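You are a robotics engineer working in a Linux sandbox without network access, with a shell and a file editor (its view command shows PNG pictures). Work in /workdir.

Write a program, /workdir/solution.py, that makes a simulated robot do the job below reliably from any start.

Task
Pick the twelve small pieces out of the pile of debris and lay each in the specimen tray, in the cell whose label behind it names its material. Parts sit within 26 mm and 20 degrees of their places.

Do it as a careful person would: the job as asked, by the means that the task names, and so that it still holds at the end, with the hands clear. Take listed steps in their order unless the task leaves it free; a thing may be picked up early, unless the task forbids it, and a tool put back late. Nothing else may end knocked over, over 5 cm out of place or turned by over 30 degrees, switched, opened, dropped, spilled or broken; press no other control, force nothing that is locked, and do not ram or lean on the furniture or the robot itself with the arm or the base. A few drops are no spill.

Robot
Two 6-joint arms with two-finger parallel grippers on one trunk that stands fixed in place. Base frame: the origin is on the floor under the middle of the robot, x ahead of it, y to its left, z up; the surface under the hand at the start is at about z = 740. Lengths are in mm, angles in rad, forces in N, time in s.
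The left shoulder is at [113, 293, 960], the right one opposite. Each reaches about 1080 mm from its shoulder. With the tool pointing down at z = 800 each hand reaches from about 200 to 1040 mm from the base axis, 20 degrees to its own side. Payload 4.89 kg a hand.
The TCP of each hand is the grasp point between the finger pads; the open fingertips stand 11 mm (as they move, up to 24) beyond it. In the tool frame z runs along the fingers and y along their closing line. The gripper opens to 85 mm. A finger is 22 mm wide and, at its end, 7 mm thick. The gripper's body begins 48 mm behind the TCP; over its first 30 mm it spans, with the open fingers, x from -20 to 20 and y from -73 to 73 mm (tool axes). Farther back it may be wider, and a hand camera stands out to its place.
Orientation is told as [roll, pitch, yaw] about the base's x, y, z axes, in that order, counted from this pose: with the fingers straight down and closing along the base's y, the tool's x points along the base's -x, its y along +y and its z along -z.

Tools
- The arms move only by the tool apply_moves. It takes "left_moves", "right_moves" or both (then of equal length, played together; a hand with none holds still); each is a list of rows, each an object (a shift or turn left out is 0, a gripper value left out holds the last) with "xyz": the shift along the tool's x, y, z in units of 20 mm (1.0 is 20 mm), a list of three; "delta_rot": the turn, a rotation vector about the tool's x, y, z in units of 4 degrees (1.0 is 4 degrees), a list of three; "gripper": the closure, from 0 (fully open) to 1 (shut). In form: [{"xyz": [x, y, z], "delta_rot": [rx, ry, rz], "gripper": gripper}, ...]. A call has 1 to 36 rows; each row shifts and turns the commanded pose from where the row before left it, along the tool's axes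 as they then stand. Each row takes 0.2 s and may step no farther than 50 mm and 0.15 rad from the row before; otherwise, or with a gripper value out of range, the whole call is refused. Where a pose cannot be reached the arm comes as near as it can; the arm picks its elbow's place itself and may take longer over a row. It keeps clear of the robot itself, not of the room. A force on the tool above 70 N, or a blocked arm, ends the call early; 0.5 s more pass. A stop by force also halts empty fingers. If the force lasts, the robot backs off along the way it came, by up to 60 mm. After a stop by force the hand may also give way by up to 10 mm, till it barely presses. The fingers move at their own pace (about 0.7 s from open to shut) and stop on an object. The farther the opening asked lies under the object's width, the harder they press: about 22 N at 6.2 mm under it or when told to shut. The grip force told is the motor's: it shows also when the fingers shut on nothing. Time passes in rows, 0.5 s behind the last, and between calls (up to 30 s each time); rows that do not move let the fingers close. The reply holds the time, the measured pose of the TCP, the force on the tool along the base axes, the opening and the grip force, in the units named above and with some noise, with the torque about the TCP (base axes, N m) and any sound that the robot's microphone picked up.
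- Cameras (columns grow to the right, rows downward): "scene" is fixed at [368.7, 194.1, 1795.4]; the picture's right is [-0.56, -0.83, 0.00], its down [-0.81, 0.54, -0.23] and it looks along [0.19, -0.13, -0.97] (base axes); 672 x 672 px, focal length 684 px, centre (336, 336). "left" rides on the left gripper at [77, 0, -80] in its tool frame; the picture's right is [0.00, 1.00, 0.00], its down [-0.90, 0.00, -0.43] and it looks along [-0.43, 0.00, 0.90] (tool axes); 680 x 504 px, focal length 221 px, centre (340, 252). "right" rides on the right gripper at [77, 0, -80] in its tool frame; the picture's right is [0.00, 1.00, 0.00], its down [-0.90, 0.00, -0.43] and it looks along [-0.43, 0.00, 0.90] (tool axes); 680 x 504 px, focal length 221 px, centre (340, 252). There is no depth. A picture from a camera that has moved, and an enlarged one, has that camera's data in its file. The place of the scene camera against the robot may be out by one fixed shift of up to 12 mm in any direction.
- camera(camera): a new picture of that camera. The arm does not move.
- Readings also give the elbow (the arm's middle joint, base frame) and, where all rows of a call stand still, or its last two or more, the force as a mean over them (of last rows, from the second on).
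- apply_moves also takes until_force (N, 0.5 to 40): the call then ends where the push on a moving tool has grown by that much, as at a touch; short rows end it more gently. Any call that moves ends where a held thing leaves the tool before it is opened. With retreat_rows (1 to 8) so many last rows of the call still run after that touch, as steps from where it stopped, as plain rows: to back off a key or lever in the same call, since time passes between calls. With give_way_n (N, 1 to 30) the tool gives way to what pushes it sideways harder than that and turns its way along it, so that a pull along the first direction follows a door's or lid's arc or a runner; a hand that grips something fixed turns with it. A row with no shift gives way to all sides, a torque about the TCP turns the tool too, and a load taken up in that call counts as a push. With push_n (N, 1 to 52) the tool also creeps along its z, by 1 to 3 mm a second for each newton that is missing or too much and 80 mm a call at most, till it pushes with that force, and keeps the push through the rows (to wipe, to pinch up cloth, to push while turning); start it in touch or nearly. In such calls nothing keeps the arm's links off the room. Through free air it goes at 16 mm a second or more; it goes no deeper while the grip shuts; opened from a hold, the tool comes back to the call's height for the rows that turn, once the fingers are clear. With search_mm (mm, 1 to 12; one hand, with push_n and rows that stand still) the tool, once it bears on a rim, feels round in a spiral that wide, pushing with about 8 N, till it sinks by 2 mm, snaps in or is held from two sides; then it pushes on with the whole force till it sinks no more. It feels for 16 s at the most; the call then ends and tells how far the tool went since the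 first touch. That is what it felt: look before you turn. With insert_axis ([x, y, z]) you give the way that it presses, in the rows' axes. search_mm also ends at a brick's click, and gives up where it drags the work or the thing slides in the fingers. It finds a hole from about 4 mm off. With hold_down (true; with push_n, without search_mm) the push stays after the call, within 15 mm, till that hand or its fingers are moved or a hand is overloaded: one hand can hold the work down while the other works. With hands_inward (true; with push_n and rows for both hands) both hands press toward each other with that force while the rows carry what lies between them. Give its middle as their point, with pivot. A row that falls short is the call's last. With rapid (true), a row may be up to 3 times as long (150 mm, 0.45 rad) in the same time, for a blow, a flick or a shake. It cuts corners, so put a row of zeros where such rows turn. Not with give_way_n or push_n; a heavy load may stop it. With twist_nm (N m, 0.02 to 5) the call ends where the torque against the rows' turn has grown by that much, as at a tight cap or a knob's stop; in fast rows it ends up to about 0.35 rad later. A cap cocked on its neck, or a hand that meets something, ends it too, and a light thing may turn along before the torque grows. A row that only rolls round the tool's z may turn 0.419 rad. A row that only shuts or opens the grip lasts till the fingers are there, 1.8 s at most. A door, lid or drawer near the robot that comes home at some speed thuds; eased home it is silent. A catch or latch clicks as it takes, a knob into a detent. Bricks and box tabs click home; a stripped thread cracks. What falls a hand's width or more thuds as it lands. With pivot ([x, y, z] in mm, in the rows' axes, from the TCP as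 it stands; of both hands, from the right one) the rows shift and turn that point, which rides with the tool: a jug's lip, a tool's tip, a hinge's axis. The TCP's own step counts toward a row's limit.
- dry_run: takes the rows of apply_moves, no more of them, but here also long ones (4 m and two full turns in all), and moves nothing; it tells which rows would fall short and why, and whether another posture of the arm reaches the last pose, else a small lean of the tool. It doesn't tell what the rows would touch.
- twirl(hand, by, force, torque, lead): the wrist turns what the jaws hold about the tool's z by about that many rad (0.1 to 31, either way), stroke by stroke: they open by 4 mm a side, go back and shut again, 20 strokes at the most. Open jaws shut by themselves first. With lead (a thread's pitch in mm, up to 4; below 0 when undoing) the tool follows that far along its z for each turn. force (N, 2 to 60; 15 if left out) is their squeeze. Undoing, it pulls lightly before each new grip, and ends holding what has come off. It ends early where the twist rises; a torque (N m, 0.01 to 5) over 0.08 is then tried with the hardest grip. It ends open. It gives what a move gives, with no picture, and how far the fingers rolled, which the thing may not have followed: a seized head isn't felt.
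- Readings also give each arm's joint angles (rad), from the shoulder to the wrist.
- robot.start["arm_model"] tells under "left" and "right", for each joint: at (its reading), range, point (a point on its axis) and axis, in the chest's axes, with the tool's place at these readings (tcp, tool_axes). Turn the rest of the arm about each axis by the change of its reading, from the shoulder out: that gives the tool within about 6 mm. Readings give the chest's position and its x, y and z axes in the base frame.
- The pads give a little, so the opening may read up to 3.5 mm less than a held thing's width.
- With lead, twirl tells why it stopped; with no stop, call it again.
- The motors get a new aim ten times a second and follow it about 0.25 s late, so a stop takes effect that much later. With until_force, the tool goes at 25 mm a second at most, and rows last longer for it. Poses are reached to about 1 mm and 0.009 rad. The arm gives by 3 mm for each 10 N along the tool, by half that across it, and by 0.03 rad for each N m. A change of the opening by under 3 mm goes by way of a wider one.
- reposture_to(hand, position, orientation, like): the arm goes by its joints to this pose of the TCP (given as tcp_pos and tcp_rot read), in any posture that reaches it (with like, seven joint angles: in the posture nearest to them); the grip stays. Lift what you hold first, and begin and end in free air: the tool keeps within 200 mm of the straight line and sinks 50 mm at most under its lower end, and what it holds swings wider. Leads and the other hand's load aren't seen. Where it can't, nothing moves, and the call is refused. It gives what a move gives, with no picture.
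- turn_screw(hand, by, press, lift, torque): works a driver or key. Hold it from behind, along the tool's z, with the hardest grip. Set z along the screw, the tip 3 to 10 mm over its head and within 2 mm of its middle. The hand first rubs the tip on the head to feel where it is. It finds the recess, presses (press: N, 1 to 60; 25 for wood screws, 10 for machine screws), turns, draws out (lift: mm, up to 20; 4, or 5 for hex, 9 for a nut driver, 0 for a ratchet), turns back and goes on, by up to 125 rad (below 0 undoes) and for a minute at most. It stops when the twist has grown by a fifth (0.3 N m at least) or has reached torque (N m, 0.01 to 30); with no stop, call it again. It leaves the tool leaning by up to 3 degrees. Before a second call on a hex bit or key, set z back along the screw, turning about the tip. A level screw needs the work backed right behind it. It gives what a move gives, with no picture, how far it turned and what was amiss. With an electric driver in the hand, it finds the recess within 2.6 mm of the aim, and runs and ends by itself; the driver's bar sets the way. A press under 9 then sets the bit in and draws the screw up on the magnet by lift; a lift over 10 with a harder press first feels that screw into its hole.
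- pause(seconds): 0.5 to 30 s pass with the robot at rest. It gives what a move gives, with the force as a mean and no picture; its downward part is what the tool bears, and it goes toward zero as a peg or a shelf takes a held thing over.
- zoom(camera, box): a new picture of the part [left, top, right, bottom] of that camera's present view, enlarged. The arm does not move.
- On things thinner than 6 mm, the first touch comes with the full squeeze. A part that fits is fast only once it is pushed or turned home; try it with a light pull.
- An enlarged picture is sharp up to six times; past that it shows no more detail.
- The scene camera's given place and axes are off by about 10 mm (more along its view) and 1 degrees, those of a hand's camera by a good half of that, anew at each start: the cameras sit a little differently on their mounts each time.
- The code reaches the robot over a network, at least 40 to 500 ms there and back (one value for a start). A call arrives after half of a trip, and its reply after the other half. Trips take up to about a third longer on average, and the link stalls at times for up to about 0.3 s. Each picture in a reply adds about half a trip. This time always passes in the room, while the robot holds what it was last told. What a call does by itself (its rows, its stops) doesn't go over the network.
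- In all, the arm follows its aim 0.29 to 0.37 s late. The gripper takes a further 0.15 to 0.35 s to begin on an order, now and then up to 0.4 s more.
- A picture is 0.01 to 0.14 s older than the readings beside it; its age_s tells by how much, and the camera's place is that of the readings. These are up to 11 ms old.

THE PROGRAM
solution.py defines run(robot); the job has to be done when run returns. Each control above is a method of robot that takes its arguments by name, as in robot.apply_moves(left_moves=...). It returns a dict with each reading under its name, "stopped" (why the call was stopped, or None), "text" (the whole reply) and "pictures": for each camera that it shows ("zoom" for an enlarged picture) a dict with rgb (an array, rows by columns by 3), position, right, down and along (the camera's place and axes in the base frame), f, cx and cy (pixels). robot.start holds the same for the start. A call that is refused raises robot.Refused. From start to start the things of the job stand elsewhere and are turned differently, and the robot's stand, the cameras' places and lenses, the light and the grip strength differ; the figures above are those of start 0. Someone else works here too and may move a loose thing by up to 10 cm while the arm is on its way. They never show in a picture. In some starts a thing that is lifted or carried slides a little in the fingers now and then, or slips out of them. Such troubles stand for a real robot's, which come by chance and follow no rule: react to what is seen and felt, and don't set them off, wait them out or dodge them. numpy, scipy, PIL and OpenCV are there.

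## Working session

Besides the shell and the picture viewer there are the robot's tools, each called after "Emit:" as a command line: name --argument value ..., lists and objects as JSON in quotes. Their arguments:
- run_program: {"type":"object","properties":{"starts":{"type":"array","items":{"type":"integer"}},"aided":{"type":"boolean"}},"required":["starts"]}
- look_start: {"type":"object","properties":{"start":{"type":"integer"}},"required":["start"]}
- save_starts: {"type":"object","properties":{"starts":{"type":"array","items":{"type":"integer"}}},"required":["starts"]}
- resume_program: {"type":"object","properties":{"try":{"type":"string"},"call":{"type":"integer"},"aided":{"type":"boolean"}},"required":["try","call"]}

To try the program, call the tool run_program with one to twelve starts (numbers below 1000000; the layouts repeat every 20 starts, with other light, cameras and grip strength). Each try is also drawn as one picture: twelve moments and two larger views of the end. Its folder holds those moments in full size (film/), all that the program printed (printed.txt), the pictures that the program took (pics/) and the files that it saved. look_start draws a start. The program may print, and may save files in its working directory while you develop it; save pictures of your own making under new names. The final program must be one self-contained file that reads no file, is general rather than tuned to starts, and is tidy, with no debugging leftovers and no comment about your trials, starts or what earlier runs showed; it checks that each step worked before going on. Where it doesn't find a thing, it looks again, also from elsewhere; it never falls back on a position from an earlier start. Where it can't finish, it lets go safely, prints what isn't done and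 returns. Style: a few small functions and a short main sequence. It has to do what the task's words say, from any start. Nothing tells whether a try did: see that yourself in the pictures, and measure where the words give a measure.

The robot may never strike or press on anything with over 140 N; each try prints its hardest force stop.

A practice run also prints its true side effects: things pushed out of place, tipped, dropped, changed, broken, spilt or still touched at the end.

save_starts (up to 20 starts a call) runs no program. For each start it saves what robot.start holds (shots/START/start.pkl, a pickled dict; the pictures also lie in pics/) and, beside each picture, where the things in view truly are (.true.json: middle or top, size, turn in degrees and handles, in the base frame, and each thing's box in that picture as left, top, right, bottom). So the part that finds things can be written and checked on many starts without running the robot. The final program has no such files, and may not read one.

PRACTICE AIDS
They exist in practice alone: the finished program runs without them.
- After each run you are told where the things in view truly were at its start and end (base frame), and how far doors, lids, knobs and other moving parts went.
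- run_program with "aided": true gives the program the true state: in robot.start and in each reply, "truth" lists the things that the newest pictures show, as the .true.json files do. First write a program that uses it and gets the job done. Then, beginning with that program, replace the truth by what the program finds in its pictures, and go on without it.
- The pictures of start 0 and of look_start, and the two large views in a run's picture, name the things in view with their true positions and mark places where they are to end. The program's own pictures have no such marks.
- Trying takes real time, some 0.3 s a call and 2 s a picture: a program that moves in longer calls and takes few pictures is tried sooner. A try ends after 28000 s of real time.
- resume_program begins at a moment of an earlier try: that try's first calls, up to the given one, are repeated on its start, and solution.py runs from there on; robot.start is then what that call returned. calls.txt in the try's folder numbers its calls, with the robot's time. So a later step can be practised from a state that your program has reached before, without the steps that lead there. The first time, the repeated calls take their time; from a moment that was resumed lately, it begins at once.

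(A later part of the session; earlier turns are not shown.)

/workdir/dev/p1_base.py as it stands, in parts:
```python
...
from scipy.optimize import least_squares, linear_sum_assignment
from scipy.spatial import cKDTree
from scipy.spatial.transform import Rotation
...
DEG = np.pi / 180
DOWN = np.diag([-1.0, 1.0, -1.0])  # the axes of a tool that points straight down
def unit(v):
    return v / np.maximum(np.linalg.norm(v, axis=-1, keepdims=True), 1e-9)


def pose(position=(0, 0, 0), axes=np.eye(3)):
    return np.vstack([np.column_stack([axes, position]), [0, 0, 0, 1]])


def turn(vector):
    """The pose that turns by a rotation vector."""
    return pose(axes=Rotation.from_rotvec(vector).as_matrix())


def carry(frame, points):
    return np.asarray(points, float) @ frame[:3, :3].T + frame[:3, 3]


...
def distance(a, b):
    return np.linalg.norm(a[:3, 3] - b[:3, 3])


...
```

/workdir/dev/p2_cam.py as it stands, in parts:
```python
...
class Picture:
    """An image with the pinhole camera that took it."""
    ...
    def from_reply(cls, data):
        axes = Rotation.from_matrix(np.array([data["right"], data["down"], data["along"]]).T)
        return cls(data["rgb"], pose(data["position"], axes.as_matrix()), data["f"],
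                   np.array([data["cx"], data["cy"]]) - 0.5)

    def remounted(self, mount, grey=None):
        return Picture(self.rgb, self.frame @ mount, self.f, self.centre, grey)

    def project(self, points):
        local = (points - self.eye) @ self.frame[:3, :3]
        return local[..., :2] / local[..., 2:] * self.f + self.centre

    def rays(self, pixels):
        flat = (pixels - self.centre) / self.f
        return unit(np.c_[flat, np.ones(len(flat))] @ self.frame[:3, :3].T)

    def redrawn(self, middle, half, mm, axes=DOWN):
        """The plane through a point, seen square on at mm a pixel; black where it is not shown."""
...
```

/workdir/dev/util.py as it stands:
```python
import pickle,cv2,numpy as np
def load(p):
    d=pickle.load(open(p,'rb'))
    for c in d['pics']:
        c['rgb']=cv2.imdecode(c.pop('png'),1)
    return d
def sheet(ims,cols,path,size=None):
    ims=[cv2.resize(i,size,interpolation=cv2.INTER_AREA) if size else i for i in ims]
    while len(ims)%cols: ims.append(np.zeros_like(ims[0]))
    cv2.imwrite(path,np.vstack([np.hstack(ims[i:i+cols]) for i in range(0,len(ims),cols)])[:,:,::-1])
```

View /workdir/dev/b.png

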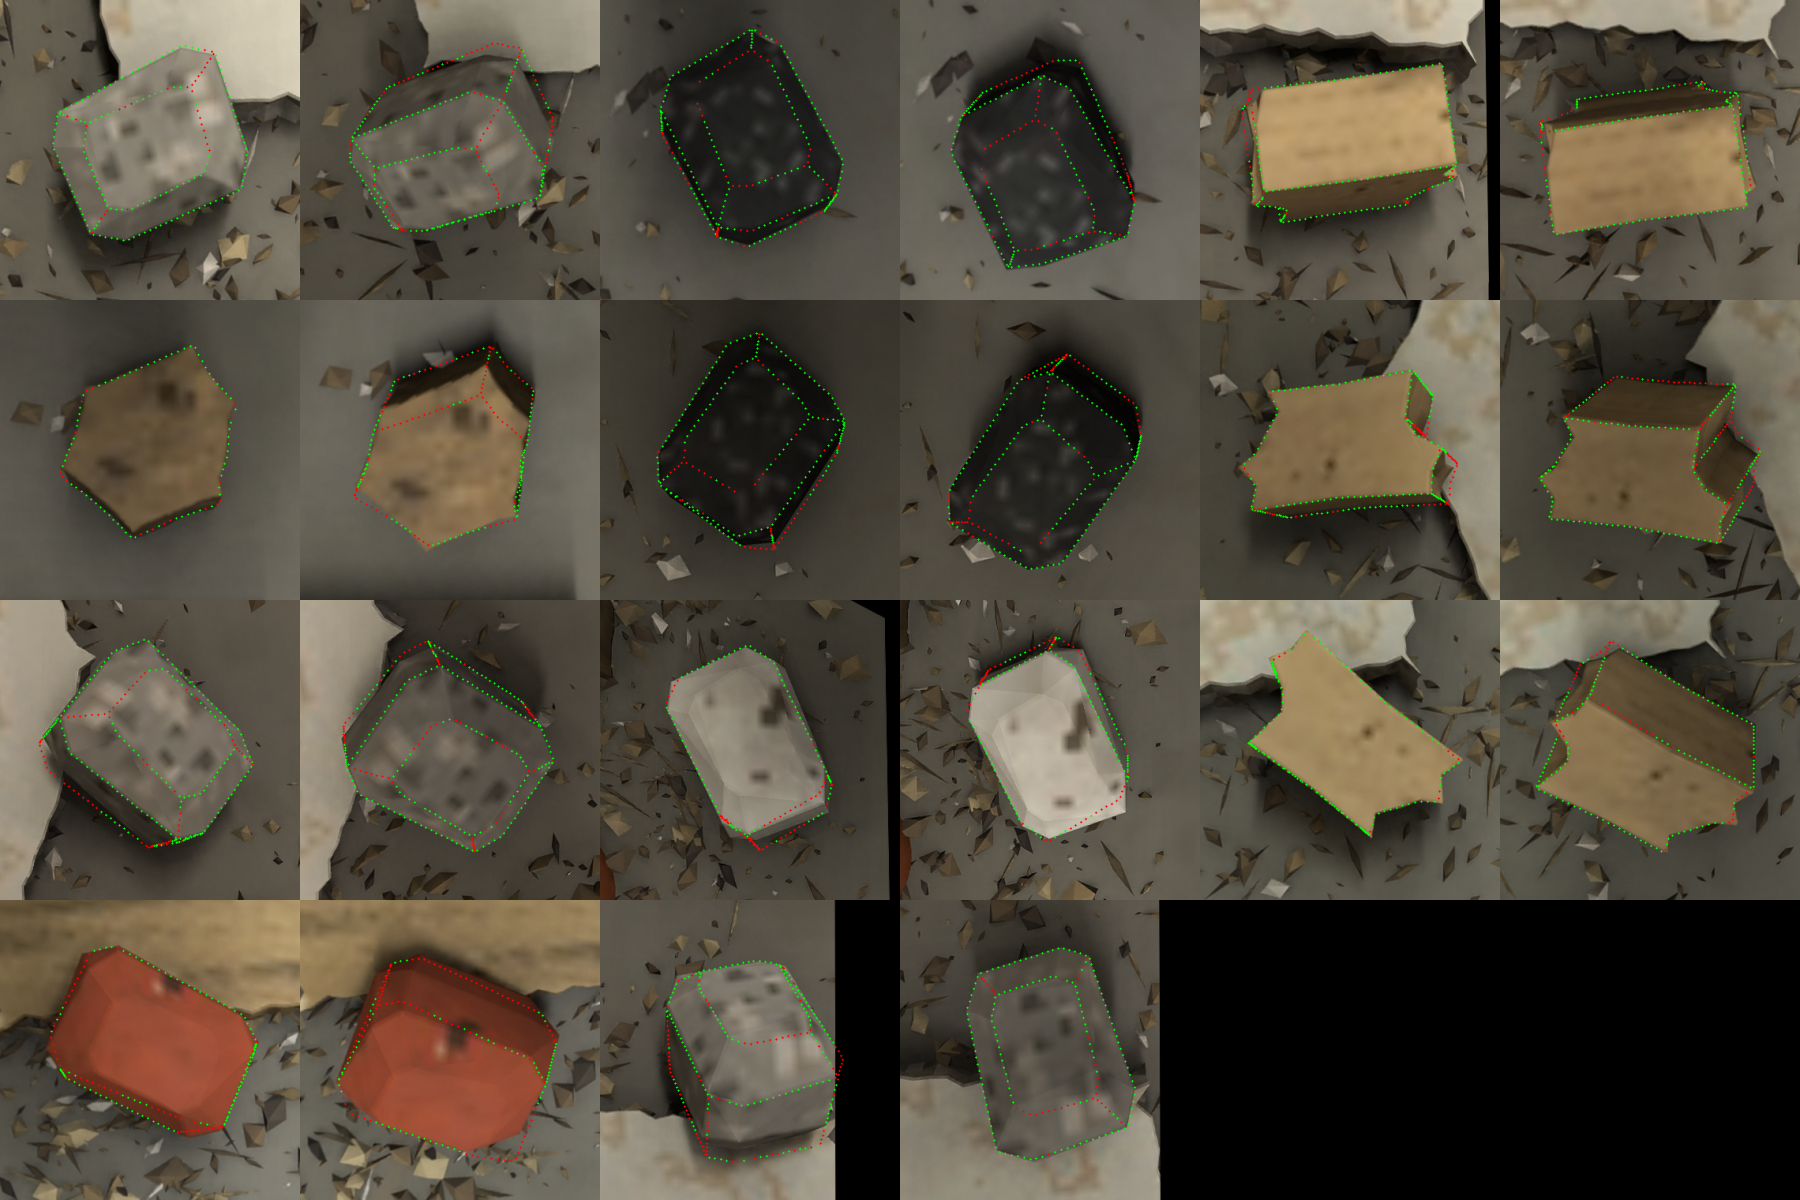

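View /workdir/dev/a.png

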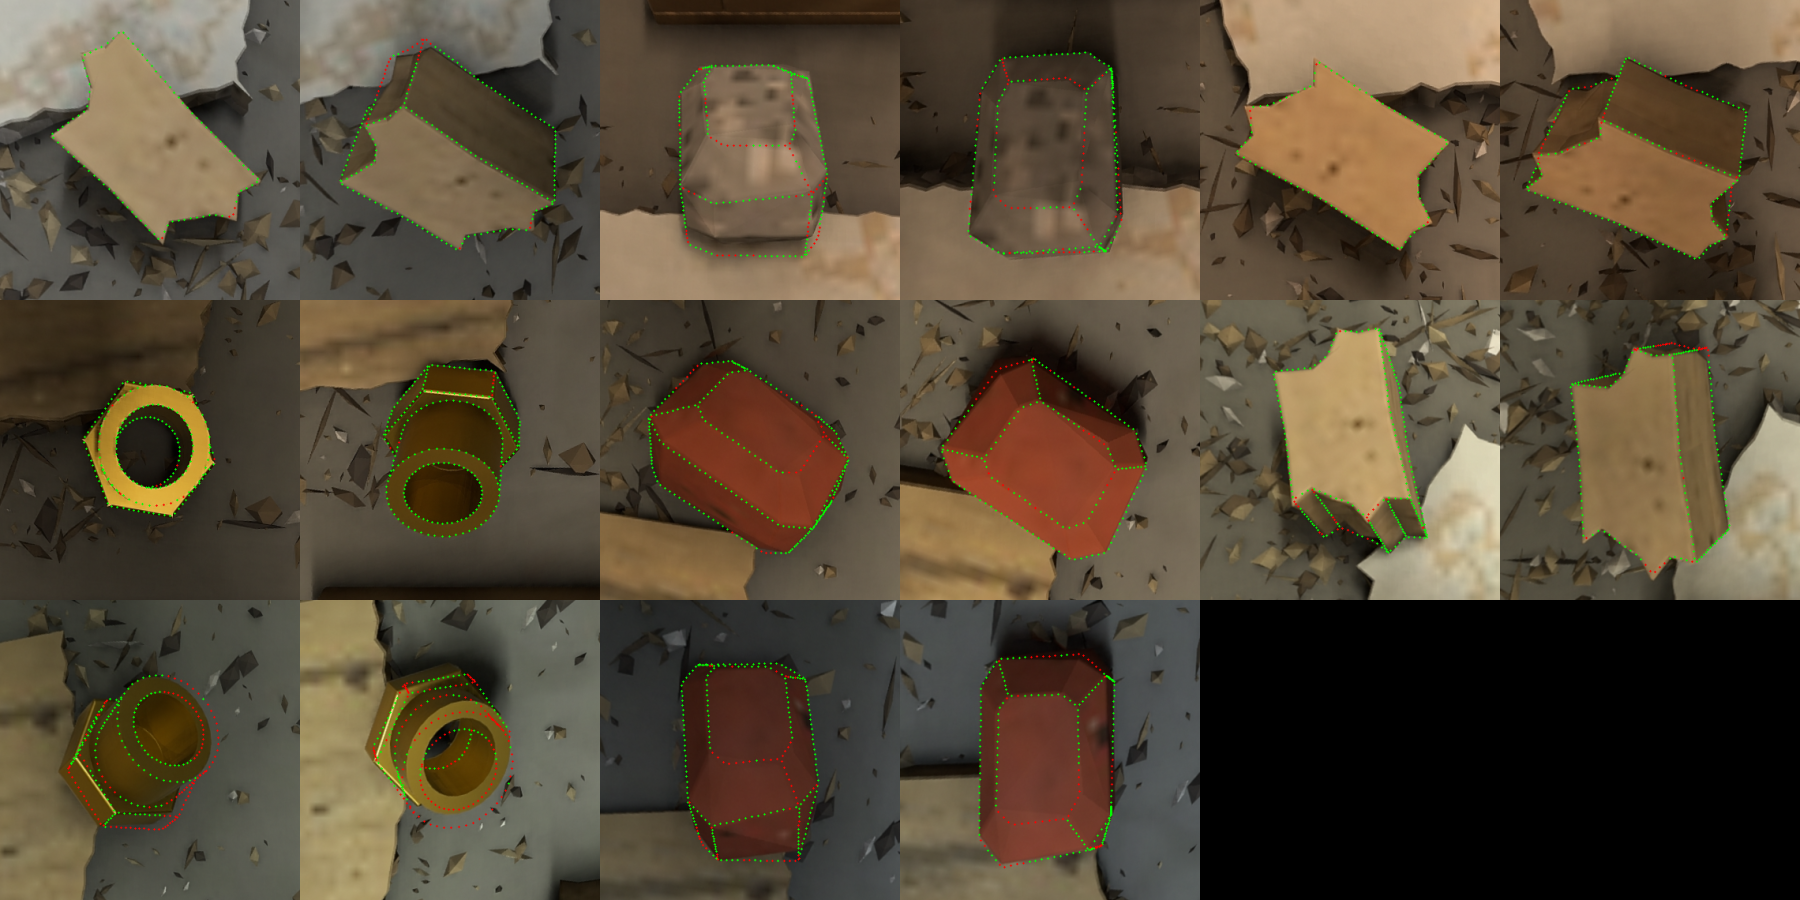

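```bash
cd /workdir/dev; cat > p4_arm.py <<'E'
# ---------------------------------------------------------------- the arms

LENS = pose([77, 0, -80]) @ turn(-25.54 * DEG * Y) @ turn(90 * DEG * Z)  # in the tool's frame


def tool_pose(position, yaw=0.0, lean=(0, 0, 0)):
    return pose(position) @ turn(lean) @ turn(yaw * Z) @ pose(axes=DOWN)


def zoom(robot, name, camera, middle, half):
    """An enlarged picture of what lies within half mm of a point."""
    size = 2 * camera.centre + 1
    reach = half * camera.f / ((middle - camera.eye) @ camera.frame[:3, 2]) * size / size[1]
    reach = np.minimum(abs(reach), size / 2)
    centre = np.clip(camera.project(middle), reach, size - reach)
    box = [int(v) for v in (*(centre - reach), *(centre + reach))]
    return Picture.from_reply(robot.zoom(camera=name, box=box)["pictures"]["zoom"])


class Arm:
    """One arm with its gripper and its camera."""

    def __init__(self, robot, side):
        self.robot, self.side, self.sign = robot, side, 1 if side == "left" else -1
        self.base = np.array([60, 420 * self.sign, 960])
        self.reading, self.mount, self.grey = robot.start, np.eye(4), None

    @property
    def tool(self):
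        axes = Rotation.from_euler("xyz", self.reading[self.side + "_tcp_rot"]).as_matrix()
        return pose(self.reading[self.side + "_tcp_pos"], axes @ DOWN)

    @property
    def opening(self):
        return self.reading[self.side + "_grip_width"]

    def posture(self, tools):
        """For tool poses: the arm's stretch, the last joint's twist, the heading, the wrist's joints."""
        wrist = tools[..., :3, 3] - 242 * tools[..., :3, 2]
        x, y, _ = np.moveaxis(wrist - self.base, -1, 0)
        heading = np.arctan2(y, x) + self.sign * np.arcsin(np.minimum(1, 134 / np.hypot(x, y)))
        across = np.stack([-np.sin(heading), np.cos(heading), 0 * heading], -1)
        back = unit(np.cross(across, tools[..., :3, 2]))
        joints = np.stack([wrist, wrist + 100 * back, wrist + 100 * back + 134 * self.sign * across], -2)
        twist = np.arctan2((tools[..., :3, 1] * back).sum(-1), (tools[..., :3, 0] * back).sum(-1))
        return np.linalg.norm(joints[..., 2, :] - self.base, axis=-1), twist, heading, joints

    def coordinates(self, tool):
        """Position, yaw and lean of a tool pose; the yaw counts on as the last joint does."""
        lean = unit(np.cross(tool[:3, 2], Z)) * np.arccos(np.clip(-tool[2, 2], -1, 1))
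        upright = turn(-lean) @ tool
        _, twist, heading, _ = self.posture(tool)
        yaw = np.arctan2(-upright[0, 1], upright[1, 1])
        return np.r_[tool[:3, 3], yaw + 2 * np.pi * round((heading + twist - yaw) / (2 * np.pi)), lean]

    def move(self, *goals, step=45, opening=None, **guard):
        """Goes through the tool poses; tells whether it got to the end without being stopped."""
        rows, here = [], self.tool
        for goal in goals:
            start, end = self.coordinates(here), self.coordinates(goal)
            count = int(max(distance(here, goal) / step, np.linalg.norm((end - start)[3:]) / 0.12)) + 1
            for c in np.linspace(start, end, count + 1)[1:]:
                shift = np.linalg.inv(here) @ tool_pose(c[:3], c[3], c[4:])
                spin = Rotation.from_matrix(shift[:3, :3]).as_rotvec() / (4 * DEG)
                rows.append({"xyz": list(shift[:3, 3] / 20), "delta_rot": list(spin)})
                here = here @ shift
        rows += [{"xyz": [0, 0, 0]} for _ in range(2)]
        if opening is not None:
            rows[0]["gripper"] = float(np.clip(1 - opening / 85, 0, 1))
        for first in range(0, len(rows), 36):
            self.reading = self.robot.apply_moves(**{self.side + "_moves": rows[first:first + 36]}, **guard)
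            if self.reading["stopped"]:
                return False
        return True

    def look(self, middle, half):
        camera = Picture(None, self.tool @ LENS @ self.mount, 221, np.array([339.5, 251.5]))
        return zoom(self.robot, self.side, camera, middle, half).remounted(self.mount, self.grey)

    def viewpoint(self, middle, offset, yaw=0.0, lean=(0, 0, 0)):
        """The tool pose that has a point at an offset in its frame, leant outward as far as need be."""
        outward = unit(np.cross(middle - self.base, Z))
        for extra in np.arange(0, 0.8, 0.15):
            tool = tool_pose(middle, yaw, lean + extra * outward) @ pose(np.negative(offset))
            if self.posture(tool)[0] < 800:
                break
        return tool
E
cat > p5_cal.py <<'E'
# ---------------------------------------------------------------- calibrating a hand camera

CALIBRATION_VIEWS = [((40, -80, 160), 0, (0, 0, 0)), ((90, 80, 160), 0, (0, 0, 0)),
                     ((50, 0, 170), 1.1, (0.35, -0.15, 0)), ((50, 0, 130), -1.1, (-0.35, -0.15, 0)),
                     ((20, 0, 180), 0, (0, -0.35, 0))]


def shared_features(pictures, middle):
    """For each pair of pictures, the rays to features that both show, in the cameras' own axes."""
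    sift, features = cv2.SIFT_create(2500, enable_precise_upscale=True), []
    for picture in pictures:
        flat = picture.redrawn(middle, 170, 0.6)
        shown = cv2.erode(np.uint8(flat.rgb.all(2)), np.ones((9, 9)))
        points, marks = sift.detectAndCompute(cv2.cvtColor(flat.rgb, cv2.COLOR_RGB2GRAY), shown)
        pixels = cv2.KeyPoint_convert(points)
        features.append((picture.frame, pixels, marks, flat.rays(pixels) @ picture.frame[:3, :3]))
    for (a, pixels_a, marks_a, rays_a), (b, pixels_b, marks_b, rays_b) in combinations(features, 2):
        near = np.uint8(cdist(pixels_a, pixels_b) < 75)
        pairs = [m[0] for m in cv2.BFMatcher().knnMatch(marks_a, marks_b, 2, mask=near)
                 if len(m) == 2 and m[0].distance < 0.7 * m[1].distance]
        yield a, rays_a[[m.queryIdx for m in pairs]], b, rays_b[[m.trainIdx for m in pairs]]


def fit_mount(pictures, middle):
    """The correction of the camera's place that makes the rays to shared features meet."""
    pairs = list(shared_features(pictures, middle))

    def misses(x):
        mount, gaps = pose(x[:3]) @ turn(x[3:] / 300), []
        for a, rays_a, b, rays_b in pairs:
            a, b = a @ mount, b @ mount
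            u, v, base = rays_a @ a[:3, :3].T, rays_b @ b[:3, :3].T, (b - a)[:3, 3]
            gaps.append(250 * np.cross(u, v) @ base
                        / np.linalg.norm(np.c_[np.cross(u, base), np.cross(v, base)], axis=1))
        return np.concatenate(gaps)

    x = np.zeros(6)
    for scale in (3, 0.3):
        x = least_squares(misses, x, loss="cauchy", f_scale=scale).x
    return pose(x[:3]) @ turn(x[3:] / 300), (abs(misses(x)) < 0.3).sum()
E
sed -i 's/^from scipy.spatial import cKDTree/from scipy.spatial import cKDTree\nfrom scipy.spatial.distance import cdist/' p1_base.py
cat > spy.py <<'E'
# ---- development only: records every call and picture
import pickle,time
class Spy:
    def __init__(s,r): s.r=r; s.start=r.start; s.Refused=r.Refused; s.pics=[]; s.tag=('x',); s.truth={}; s.out=open('log.txt','w'); s.n=0; s.note(r.start)
    def note(s,r):
        for t in r.get('truth') or []: s.truth[t['name']]=t
    def say(s,*a): print(*a,file=s.out,flush=True)
    def __getattr__(s,name):
        def call(**kw):
            r=getattr(s.r,name)(**kw); s.note(r); s.n+=1
            if name in('zoom','camera'):
                c=dict(next(iter(r['pictures'].values()))); c['png']=cv2.imencode('.png',c.pop('rgb'))[1]
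                s.pics.append(dict(c,tag=s.tag,cam=kw['camera'],truth=r.get('truth'),n=s.n)); s.say(s.n,'pic',len(s.pics)-1,kw,s.tag)
            else:
                h='left' if 'left_moves' in kw or kw.get('hand')=='left' else 'right'
                s.say(s.n,name,h,len(kw.get(h+'_moves',[])),{k:v for k,v in kw.items() if 'moves' not in k},'t',r['t'],r[h+'_tcp_pos'],r[h+'_tcp_rot'],'F',r[h+'_ft_force'],'w',r[h+'_grip_width'],r[h+'_grasp_force'],r['stopped'],[l for l in r['text'].split('\n') if 'sound' in l or 'short' in l])
            return r
        return call
    def save(s,**kw): pickle.dump(dict(pics=s.pics,truth=s.truth,**kw),open('data.pkl','wb'))
E
cat > exp1.py <<'E'
NAMES=['brick lump','concrete lump','asphalt lump','tile shard','plaster chunk','insulation chunk','pine stub','chipboard corner','waste pipe ring','copper elbow','brass fitting','rusty nut']
W=[32,34,33,34,30,36,27,36,40,22,30,30]
def run(robot):
    robot=Spy(robot); arms={s:Arm(robot,s) for s in('left','right')}; tools={}
    park=lambda a:a.move(tool_pose([380,560*a.sign,1130]))
    try:
        for a in arms.values(): park(a)
        robot.tag=('full',); robot.camera(camera='scene')
        tray=np.array([600,50,740.])
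        for a in arms.values():
            c=tray+[70,130*a.sign,0]; pics=[]
            for i,v in enumerate(CALIBRATION_VIEWS):
                a.move(a.viewpoint(c,*v)); robot.tag=('calib',i); pics.append(a.look(c,120))
            a.mount,n=fit_mount(pics,c); robot.say('mount',a.mount.round(3),n); park(a)
        tray=np.array(robot.truth['specimen tray']['centre']); T0=dict(robot.truth)
        for k,n in enumerate(NAMES):
            t=T0[n]; c=np.array(t['centre']); a=arms['left' if c[1]>50 else 'right']; b=arms['right' if c[1]>50 else 'left']
            yaw=t['yaw']*DEG; off=np.zeros(3)
            if k==11: yaw+=np.pi/2
            if k==9: off=np.array([-16,-9,0]); c=c+turn(Z*yaw)[:3,:3]@[-3.7,2.5,0]
            if k==10: yaw+=np.pi/2
            if k>=10: yaw=t['yaw']*DEG+(np.pi/2 if k==10 else np.pi/2)
            if abs((yaw+np.pi)%(2*np.pi)-np.pi)>2.4: yaw+=np.pi; off=-off
            G=tool_pose(np.r_[c[:2],t['foot_top_z'][0]+4+24 if k!=9 else 768]+turn(Z*yaw)[:3,:3]@off,yaw)
            robot.say('=====',n,G[:3,3])
            a.move(pose([0,0,90])@G,opening=W[k]+12); robot.tag=(n,'C'); a.look(c,45)
            a.move(pose([0,0,35])@G); a.move(G,step=5,until_force=5)
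            a.reading=robot.apply_moves(**{a.side+'_moves':[{'gripper':1.0}]})
            a.move(pose([0,0,60])@G,step=15); robot.tag=(n,'H'); a.look(carry(a.tool,[0,0,12]),45); tools[len(robot.pics)-1]=a.tool
            if k<6 or k==9:
                P=np.array([620,50,1000.]); s=b.sign
                a.move(tool_pose(P))
                V=tool_pose(P,0,[-s*55*DEG,0,0])@pose(-np.array([60,-s*130,10]))
                b.move(pose([0,s*100,0])@V,V)
                for lean in (0,45):
                    for y in (-150,-100,-50,0,50,100,150)[::1 if lean else -1]:
                        a.move(tool_pose(P,y*DEG,[s*lean*DEG,0,0])@pose([0,0,-12]))
                        robot.tag=(n,'U',lean,y); b.look(P,45); tools[len(robot.pics)-1]=a.tool
                b.move(pose([0,s*100,0])@V); park(b)
            cell=tray+[33.5 if k<6 else -48.5,67*(2.5-k%6),0]; cell[2]=744+28
            D=tool_pose(cell+(np.array([-16,-9,0]) if k==9 else 0),np.pi/2 if k>=10 else 0)
            a.move(pose([0,0,50])@D); robot.tag=(n,'H2'); a.look(carry(a.tool,[0,0,12]),45); tools[len(robot.pics)-1]=a.tool
            a.move(pose([0,0,30])@D); a.move(pose([0,0,4])@D,step=5,until_force=5); a.move(pose([0,0,-5])@D,step=1,until_force=3)
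            a.reading=robot.apply_moves(**{a.side+'_moves':[{'gripper':1-(W[k]+6)/85}]})
            a.move(pose([0,0,80])@D,step=15); robot.tag=(n,'P'); a.look(cell-[0,0,15],45)
            robot.say(robot.truth[n]); park(a)
    finally: robot.save(tools=tools,mounts={s:a.mount for s,a in arms.items()})
E
cat p1_base.py p2_cam.py p4_arm.py p5_cal.py spy.py exp1.py > ../solution.py; python - <<'E'
exec(open('/workdir/solution.py').read())
print(LENS.round(3))
import json,glob
print([ (t['name'],t['centre'],t['yaw']) for t in json.load(open(glob.glob('/workdir/shots/0/pics/*scene.true.json')[0]))][:3] if glob.glob('/workdir/shots/0/pics/*scene.true.json') else '')
class R: start={}
a=Arm(R,'left')
for y in (-3,-1,0,1,3): print(a.posture(tool_pose([600,200,800],y))[:3],a.coordinates(tool_pose([600,200,800],y,[.3,.2,0])).round(2))
E
python -c "
from util import *
d=load('../runs/004_start0/data.pkl'); print(d['truth']['specimen tray']); print([(k,v['yaw']) for k,v in d['truth'].items() if isinstance(v,dict)])"
```

```text
[[  0.     -0.902  -0.431  77.   ]
 [  1.      0.      0.      0.   ]
 [  0.     -0.431   0.902 -80.   ]
 [  0.      0.      0.      1.   ]]
{'name': 'specimen tray', 'centre': [450.0, 50.0, 752.0], 'size': [407.0, 169.0, 24.0], 'yaw': -90.0, 'tilt': 0, 'foot_top_z': [740.0, 764.0]}
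[('brick lump', -135.0), ('concrete lump', -127.0), ('asphalt lump', -127.0), ('tile shard', 90.0), ('plaster chunk', 44.0), ('insulation chunk', 147.0), ('pine stub', -42.0), ('chipboard corner', 94.0), ('waste pipe ring', -67.0), ('copper elbow', 148.0), ('brass fitting', 118.0), ('rusty nut', -92.0), ('plastic moulding', -115.0), ('old slat', -109.0), ('plywood slab', -1.0), ('plasterboard slab', -10.0), ('long pine slat', -87.0), ('specimen tray', -90.0), ('hardboard slab', -119.0), ('faced slab', -151.0)]Traceback (most recent call last):
  File "<stdin>", line 4, in <module>
TypeError: string indices must be integers, not 'str'
```

```bash
cd /workdir/dev; sed -i 's/tray=np.array(\[600,50,740.\])/tray=np.array([450,50,740.])/' exp1.py; cat p1_base.py p2_cam.py p4_arm.py p5_cal.py spy.py exp1.py > ../solution.py; python - <<'E'
exec(open('/workdir/solution.py').read())
class R: start={}
a=Arm(R,'left')
for y in (-3,-1,0,1,3): print(a.posture(tool_pose([600,200,800],y))[:3],a.coordinates(tool_pose([600,200,800],y,[.3,.2,0])).round(2))
E
```

```text
(np.float64(474.62633577461247), np.float64(-2.8450047874837368), np.float64(-0.1549952125162632)) [ 6.e+02  2.e+02  8.e+02 -3.e+00  3.e-01  2.e-01 -0.e+00]
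(np.float64(474.62633577461247), np.float64(-0.8450047874837368), np.float64(-0.1549952125162632)) [ 6.e+02  2.e+02  8.e+02 -1.e+00  3.e-01  2.e-01 -0.e+00]
(np.float64(474.62633577461247), np.float64(0.1549952125162632), np.float64(-0.1549952125162632)) [ 6.e+02  2.e+02  8.e+02  0.e+00  3.e-01  2.e-01 -0.e+00]
(np.float64(474.62633577461247), np.float64(1.1549952125162632), np.float64(-0.1549952125162632)) [ 6.e+02  2.e+02  8.e+02  1.e+00  3.e-01  2.e-01 -0.e+00]
(np.float64(474.62633577461247), np.float64(-3.1281900946633234), np.float64(-0.1549952125162632)) [ 6.00e+02  2.00e+02  8.00e+02 -3.28e+00  3.00e-01  2.00e-01 -0.00e+00]
```

Emit:
run_program --starts '[0]' --aided true

```text
start 0: the program ran to its end; ended at 952 s after 441 calls; force stops 0; side effects: none; picture: runs/007_start0/film.png
truly, at the start (base frame, mm): brick lump middle [615.0, -99.0, 755.0], turned -135.0 degrees; concrete lump middle [497.0, 455.0, 755.0], turned -127.0 degrees; asphalt lump middle [355.0, -222.0, 753.0], turned -127.0 degrees; tile shard middle [682.0, 344.0, 749.0], turned 90.0 degrees; plaster chunk middle [624.0, 15.0, 752.0], turned 44.0 degrees; insulation chunk middle [421.0, 489.0, 756.0], turned 147.0 degrees; pine stub middle [384.0, 333.0, 752.0], turned -42.0 degrees; chipboard corner middle [374.0, -295.0, 749.0], turned 94.0 degrees; waste pipe ring middle [595.0, 86.0, 752.0], turned -67.0 degrees; copper elbow middle [605.0, 183.0, 751.0], turned 148.0 degrees; brass fitting middle [587.0, -230.0, 763.0], turned 118.0 degrees; rusty nut middle [392.0, 420.0, 749.0], turned -92.0 degrees; plastic moulding middle [589.0, 577.0, 779.0], turned -115.0 degrees; old slat middle [596.0, 579.0, 770.0], turned -109.0 degrees; plywood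 slab middle [559.0, 581.0, 758.0], turned -1.0 degrees; plasterboard slab middle [555.0, 568.0, 746.0], turned -13.0 degrees
truly, at the end (base frame, mm): brick lump middle [478.0, 216.0, 763.0], turned 0.0 degrees; concrete lump middle [487.0, 149.0, 763.0], turned 0.0 degrees; asphalt lump middle [486.0, 83.0, 761.0], turned -3.0 degrees; tile shard middle [483.0, 15.0, 757.0], turned 0.0 degrees; plaster chunk middle [480.0, -51.0, 760.0], turned 2.0 degrees; insulation chunk middle [481.0, -116.0, 764.0], turned -175.0 degrees; pine stub middle [402.0, 216.0, 760.0], turned 0.0 degrees; chipboard corner middle [402.0, 149.0, 757.0], turned 0.0 degrees; waste pipe ring middle [400.0, 83.0, 760.0], turned 1.0 degrees; copper elbow middle [232.0, 7.0, 57.0], turned -170.0 degrees; brass fitting middle [401.0, -50.0, 762.0], turned -180.0 degrees; rusty nut middle [402.0, -118.0, 757.0], turned 0.0 degrees; plastic moulding middle [589.0, 577.0, 779.0], turned -115.0 degrees; plywood slab middle [559.0, 581.0, 758.0], turned -1.0 degrees; old slat middle [596.0, 579.0, 770.0], turned -109.0 degrees; plasterboard slab middle [555.0, 568.0, 746.0], turned -13.0 degrees
```

```bash
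cd /workdir/runs/007_start0; grep -v "'U'" log.txt | awk '/=====/{k++} k==1||k==4||k>=9' | grep -v "^[0-9]* apply_moves [a-z]* [0-9]* {} t.*w 85" | cut -c1-230 | awk 'length>0' | grep -v "\[0.0, 0.0, 0.0\] xx" | grep -E "=====|until|apply_moves (left|right) 1 |name|left the|thud|sound" | cut -c1-260
```

```text
===== brick lump [615. -99. 768.]
29 apply_moves right 10 {'until_force': 5} t 72.6 [614.5, -99.2, 768.8] [0.0, 0.0, -2.351] F [0.2, 0.0, -0.2] w 43.9 0.0 None []
30 apply_moves right 1 {} t 75.0 [614.5, -99.2, 768.9] [0.0, 0.0, -2.351] F [-0.7, -0.2, -0.4] w 31.4 21.4 None []
68 apply_moves right 8 {'until_force': 5} t 157.0 [483.5, 216.8, 776.6] [0.002, 0.0, -0.002] F [0.0, -0.6, -0.8] w 31.0 21.8 None []
69 apply_moves right 12 {'until_force': 3} t 158.6 [483.4, 216.9, 776.6] [0.003, 0.0, -0.002] F [-0.5, -0.5, 0.8] w 31.0 22.1 stopped in row 3 (right hand): the force on the tool changed by as much as was asked; the commanded pose
70 apply_moves right 1 {} t 160.2 [482.5, 217.6, 776.4] [0.002, -0.002, -0.002] F [-0.1, 0.0, 0.7] w 37.6 0.0 None []
{'name': 'brick lump', 'centre': [478.0, 217.0, 763.0], 'size': [49.0, 32.0, 30.0], 'yaw': 0.0, 'tilt': 0, 'foot_top_z': [748.0, 778.0]}
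===== tile shard [682. 344. 768.]
173 apply_moves left 10 {'until_force': 5} t 389.2 [681.4, 344.9, 768.1] [0.0, -0.001, 1.571] F [-1.0, 0.3, -0.2] w 45.7 0.1 None []
174 apply_moves left 1 {} t 391.0 [681.5, 344.9, 768.3] [0.0, -0.001, 1.571] F [-0.4, -0.3, 0.5] w 34.2 21.5 None []
212 apply_moves left 8 {'until_force': 5} t 471.9 [483.9, 15.7, 784.1] [-0.002, 0.0, 0.002] F [0.0, 0.6, 1.2] w 34.2 21.5 stopped in row 6 (left hand): the force on the tool changed by as much as was asked; the commanded pose now 
213 apply_moves left 20 {'until_force': 3} t 473.7 [483.8, 15.7, 784.1] [-0.002, 0.0, 0.002] F [-0.3, 0.8, 0.4] w 34.2 21.7 stopped in row 4 (left hand): the force on the tool changed by as much as was asked; the commanded pose no
214 apply_moves left 1 {} t 475.3 [482.9, 16.1, 784.3] [-0.002, 0.0, 0.002] F [0.5, -0.1, 0.6] w 40.1 0.1 None []
{'name': 'tile shard', 'centre': [483.0, 16.0, 757.0], 'size': [46.0, 34.0, 18.0], 'yaw': 0.0, 'tilt': 0, 'foot_top_z': [748.0, 765.0]}
===== waste pipe ring [595.  86. 768.]
349 apply_moves left 9 {'until_force': 5} t 763.4 [595.7, 85.7, 767.7] [-0.004, 0.002, -1.174] F [0.0, -0.6, -0.4] w 51.9 0.1 None []
350 apply_moves left 1 {} t 765.2 [595.6, 85.7, 767.8] [-0.004, 0.002, -1.174] F [-1.0, 0.5, 0.6] w 40.1 21.7 None []
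356 apply_moves left 8 {'until_force': 5} t 776.1 [400.3, 82.8, 780.6] [-0.002, -0.003, 0.003] F [-0.4, -0.5, 1.0] w 40.1 22.0 stopped in row 7 (left hand): the force on the tool changed by as much as was asked; the commanded pose
357 apply_moves left 16 {'until_force': 3} t 777.6 [400.2, 82.9, 780.6] [0.0, -0.003, 0.003] F [0.5, -0.4, 1.2] w 40.1 21.3 stopped in row 3 (left hand): the force on the tool changed by as much as was asked; the commanded pose no
358 apply_moves left 1 {} t 779.3 [400.2, 82.9, 780.6] [-0.002, -0.003, 0.003] F [-0.6, -0.1, -0.3] w 46.2 0.0 None []
{'name': 'waste pipe ring', 'centre': [399.0, 83.0, 760.0], 'size': [40.0, 40.0, 24.0], 'yaw': 1.0, 'tilt': 0, 'foot_top_z': [748.0, 772.0]}
===== copper elbow [625.15102271 178.07290312 768.        ]
365 apply_moves left 10 {'until_force': 5} t 795.5 [624.8, 177.0, 767.6] [0.002, -0.005, -0.559] F [-0.1, 0.2, 0.3] w 34.1 0.0 None []
366 apply_moves left 1 {} t 797.3 [624.8, 177.0, 767.7] [0.002, -0.005, -0.559] F [-1.1, 0.5, -0.2] w 22.0 22.0 None []
404 apply_moves left 8 {'until_force': 5} t 876.0 [385.6, 7.4, 791.5] [0.004, -0.003, -0.005] F [-0.1, 0.3, -0.7] w 22.0 22.0 stopped in row 5 (left hand): the force on the tool changed by as much as was asked; the commanded pose 
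405 apply_moves left 27 {'until_force': 3} t 877.5 [385.7, 7.4, 791.0] [0.004, -0.003, -0.005] F [-0.2, -0.2, -0.4] w 22.0 21.9 stopped in row 3 (left hand): the force on the tool changed by as much as was asked; the commanded pos
406 apply_moves left 1 {} t 879.1 [385.7, 7.4, 791.0] [0.004, -0.003, -0.005] F [0.2, -0.2, -0.1] w 28.0 0.1 None []
{'name': 'copper elbow', 'centre': [232.0, 7.0, 57.0], 'size': [48.0, 46.0, 31.0], 'yaw': -170.0, 'tilt': 0, 'foot_top_z': [42.0, 72.0]}
===== brass fitting [ 587. -230.  777.]
413 apply_moves right 9 {'until_force': 5} t 895.2 [587.0, -230.1, 777.7] [-0.003, -0.001, 0.49] F [-0.7, 0.1, -0.3] w 41.9 0.0 None []
414 apply_moves right 1 {} t 897.4 [587.0, -230.1, 777.8] [-0.002, -0.001, 0.49] F [-0.7, -0.3, 0.3] w 34.8 22.2 None []
420 apply_moves right 8 {'until_force': 5} t 908.3 [401.3, -50.4, 777.7] [-0.005, 0.002, 1.572] F [0.1, 0.7, -0.8] w 34.8 21.7 stopped in row 8 (right hand): the force on the tool changed by as much as was asked; the commanded pos
421 apply_moves right 13 {'until_force': 3} t 909.9 [401.1, -50.0, 777.2] [-0.005, 0.002, 1.572] F [-0.6, -0.2, -1.3] w 34.8 21.6 stopped in row 3 (right hand): the force on the tool changed by as much as was asked; the commanded 
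422 apply_moves right 1 {} t 911.9 [401.6, -49.8, 780.8] [0.002, 0.0, 1.572] F [-1.4, -0.9, 9.0] w 37.2 1.7 None []
{'name': 'brass fitting', 'centre': [401.0, -50.0, 762.0], 'size': [35.0, 30.0, 28.0], 'yaw': -180.0, 'tilt': 0, 'foot_top_z': [748.0, 776.0]}
===== rusty nut [392. 420. 768.]
429 apply_moves left 10 {'until_force': 5} t 927.3 [392.0, 420.2, 767.7] [0.003, -0.003, -0.028] F [-0.1, 0.5, 0.0] w 41.9 0.0 None []
430 apply_moves left 1 {} t 928.9 [391.9, 420.2, 767.8] [0.003, -0.003, -0.028] F [0.9, -0.7, -1.2] w 30.2 22.3 None []
436 apply_moves left 8 {'until_force': 5} t 941.1 [402.3, -117.5, 777.7] [-0.002, 0.0, 1.571] F [-0.5, 0.0, -0.3] w 30.2 21.3 None []
437 apply_moves left 13 {'until_force': 3} t 942.8 [402.0, -117.7, 775.7] [-0.002, 0.0, 1.571] F [0.3, 0.0, 0.4] w 30.2 21.5 stopped in row 4 (left hand): the force on the tool changed by as much as was asked; the commanded pose n
438 apply_moves left 1 {} t 944.4 [401.3, -117.8, 775.4] [0.0, 0.0, 1.571] F [-1.9, -0.6, 0.1] w 36.2 0.1 None []
{'name': 'rusty nut', 'centre': [402.0, -118.0, 757.0], 'size': [30.0, 35.0, 18.0], 'yaw': 0.0, 'tilt': 0, 'foot_top_z': [748.0, 766.0]}
```

View /workdir/runs/007_start0/film.png

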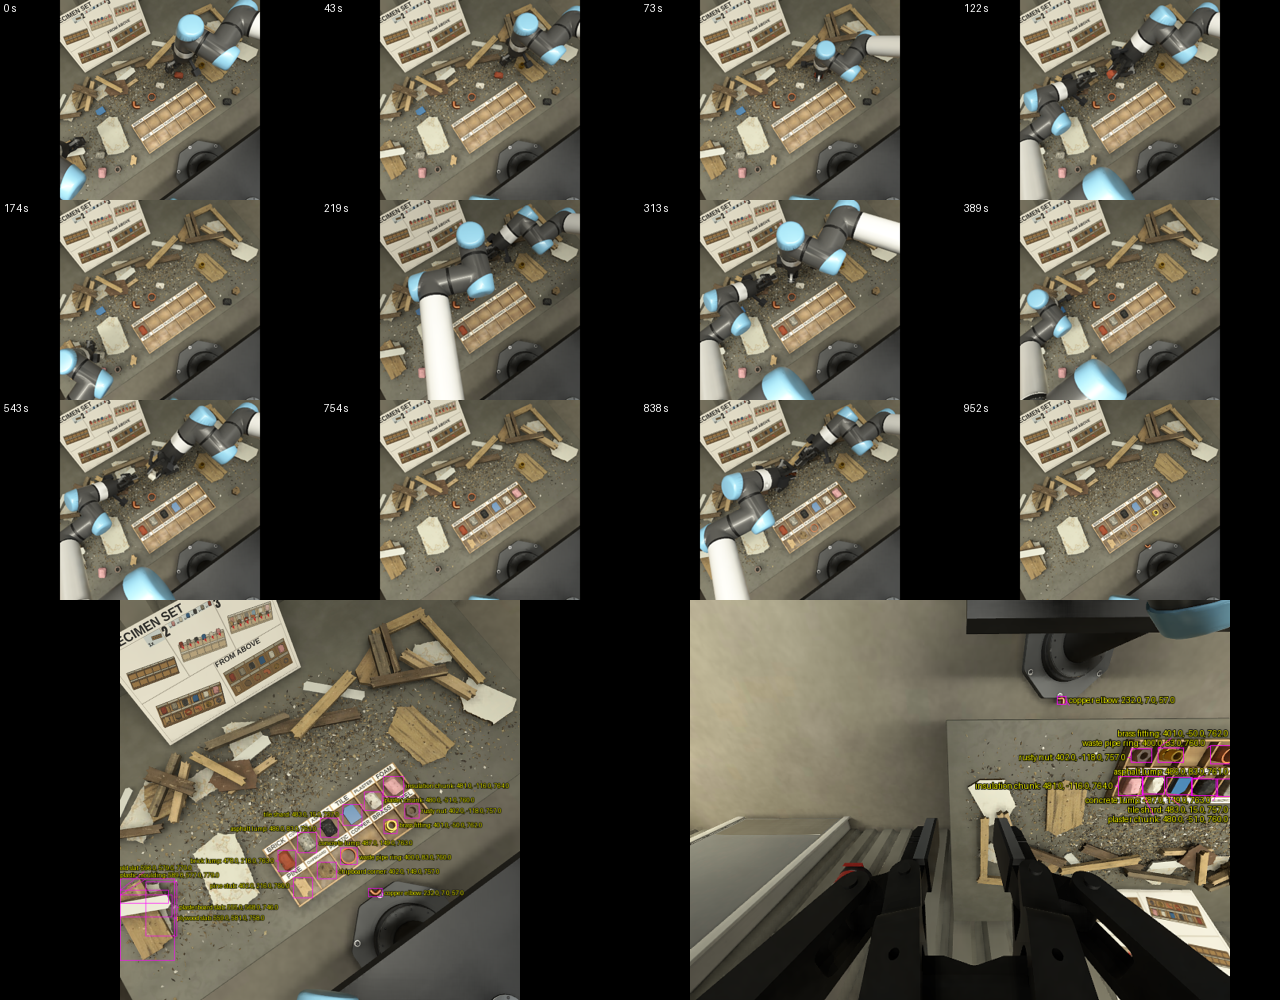

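```bash
cd /workdir/dev; python - <<'E'
from util import *
from mot import NAMES
d=load('../runs/007_start0/data.pkl')
ims=[]
for n in NAMES:
    for t in ('C','H','H2','P'):
        c=[c for c in d['pics'] if c['tag']==(n,t)][0]; ims.append(c['rgb'][:,88:592])
sheet(ims,8,'a.png',(240,240))
ims=[]
for n in NAMES[:6]:
    ims+=[c['rgb'][52:452,140:540] for c in d['pics'] if c['tag'][:3] in((n,'U',45),)]
sheet(ims,7,'b.png',(270,270))
E
grep -E "sound|thud|left the" ../runs/007_start0/log.txt | cut -c1-300 | head
```

```text
(no output)
```

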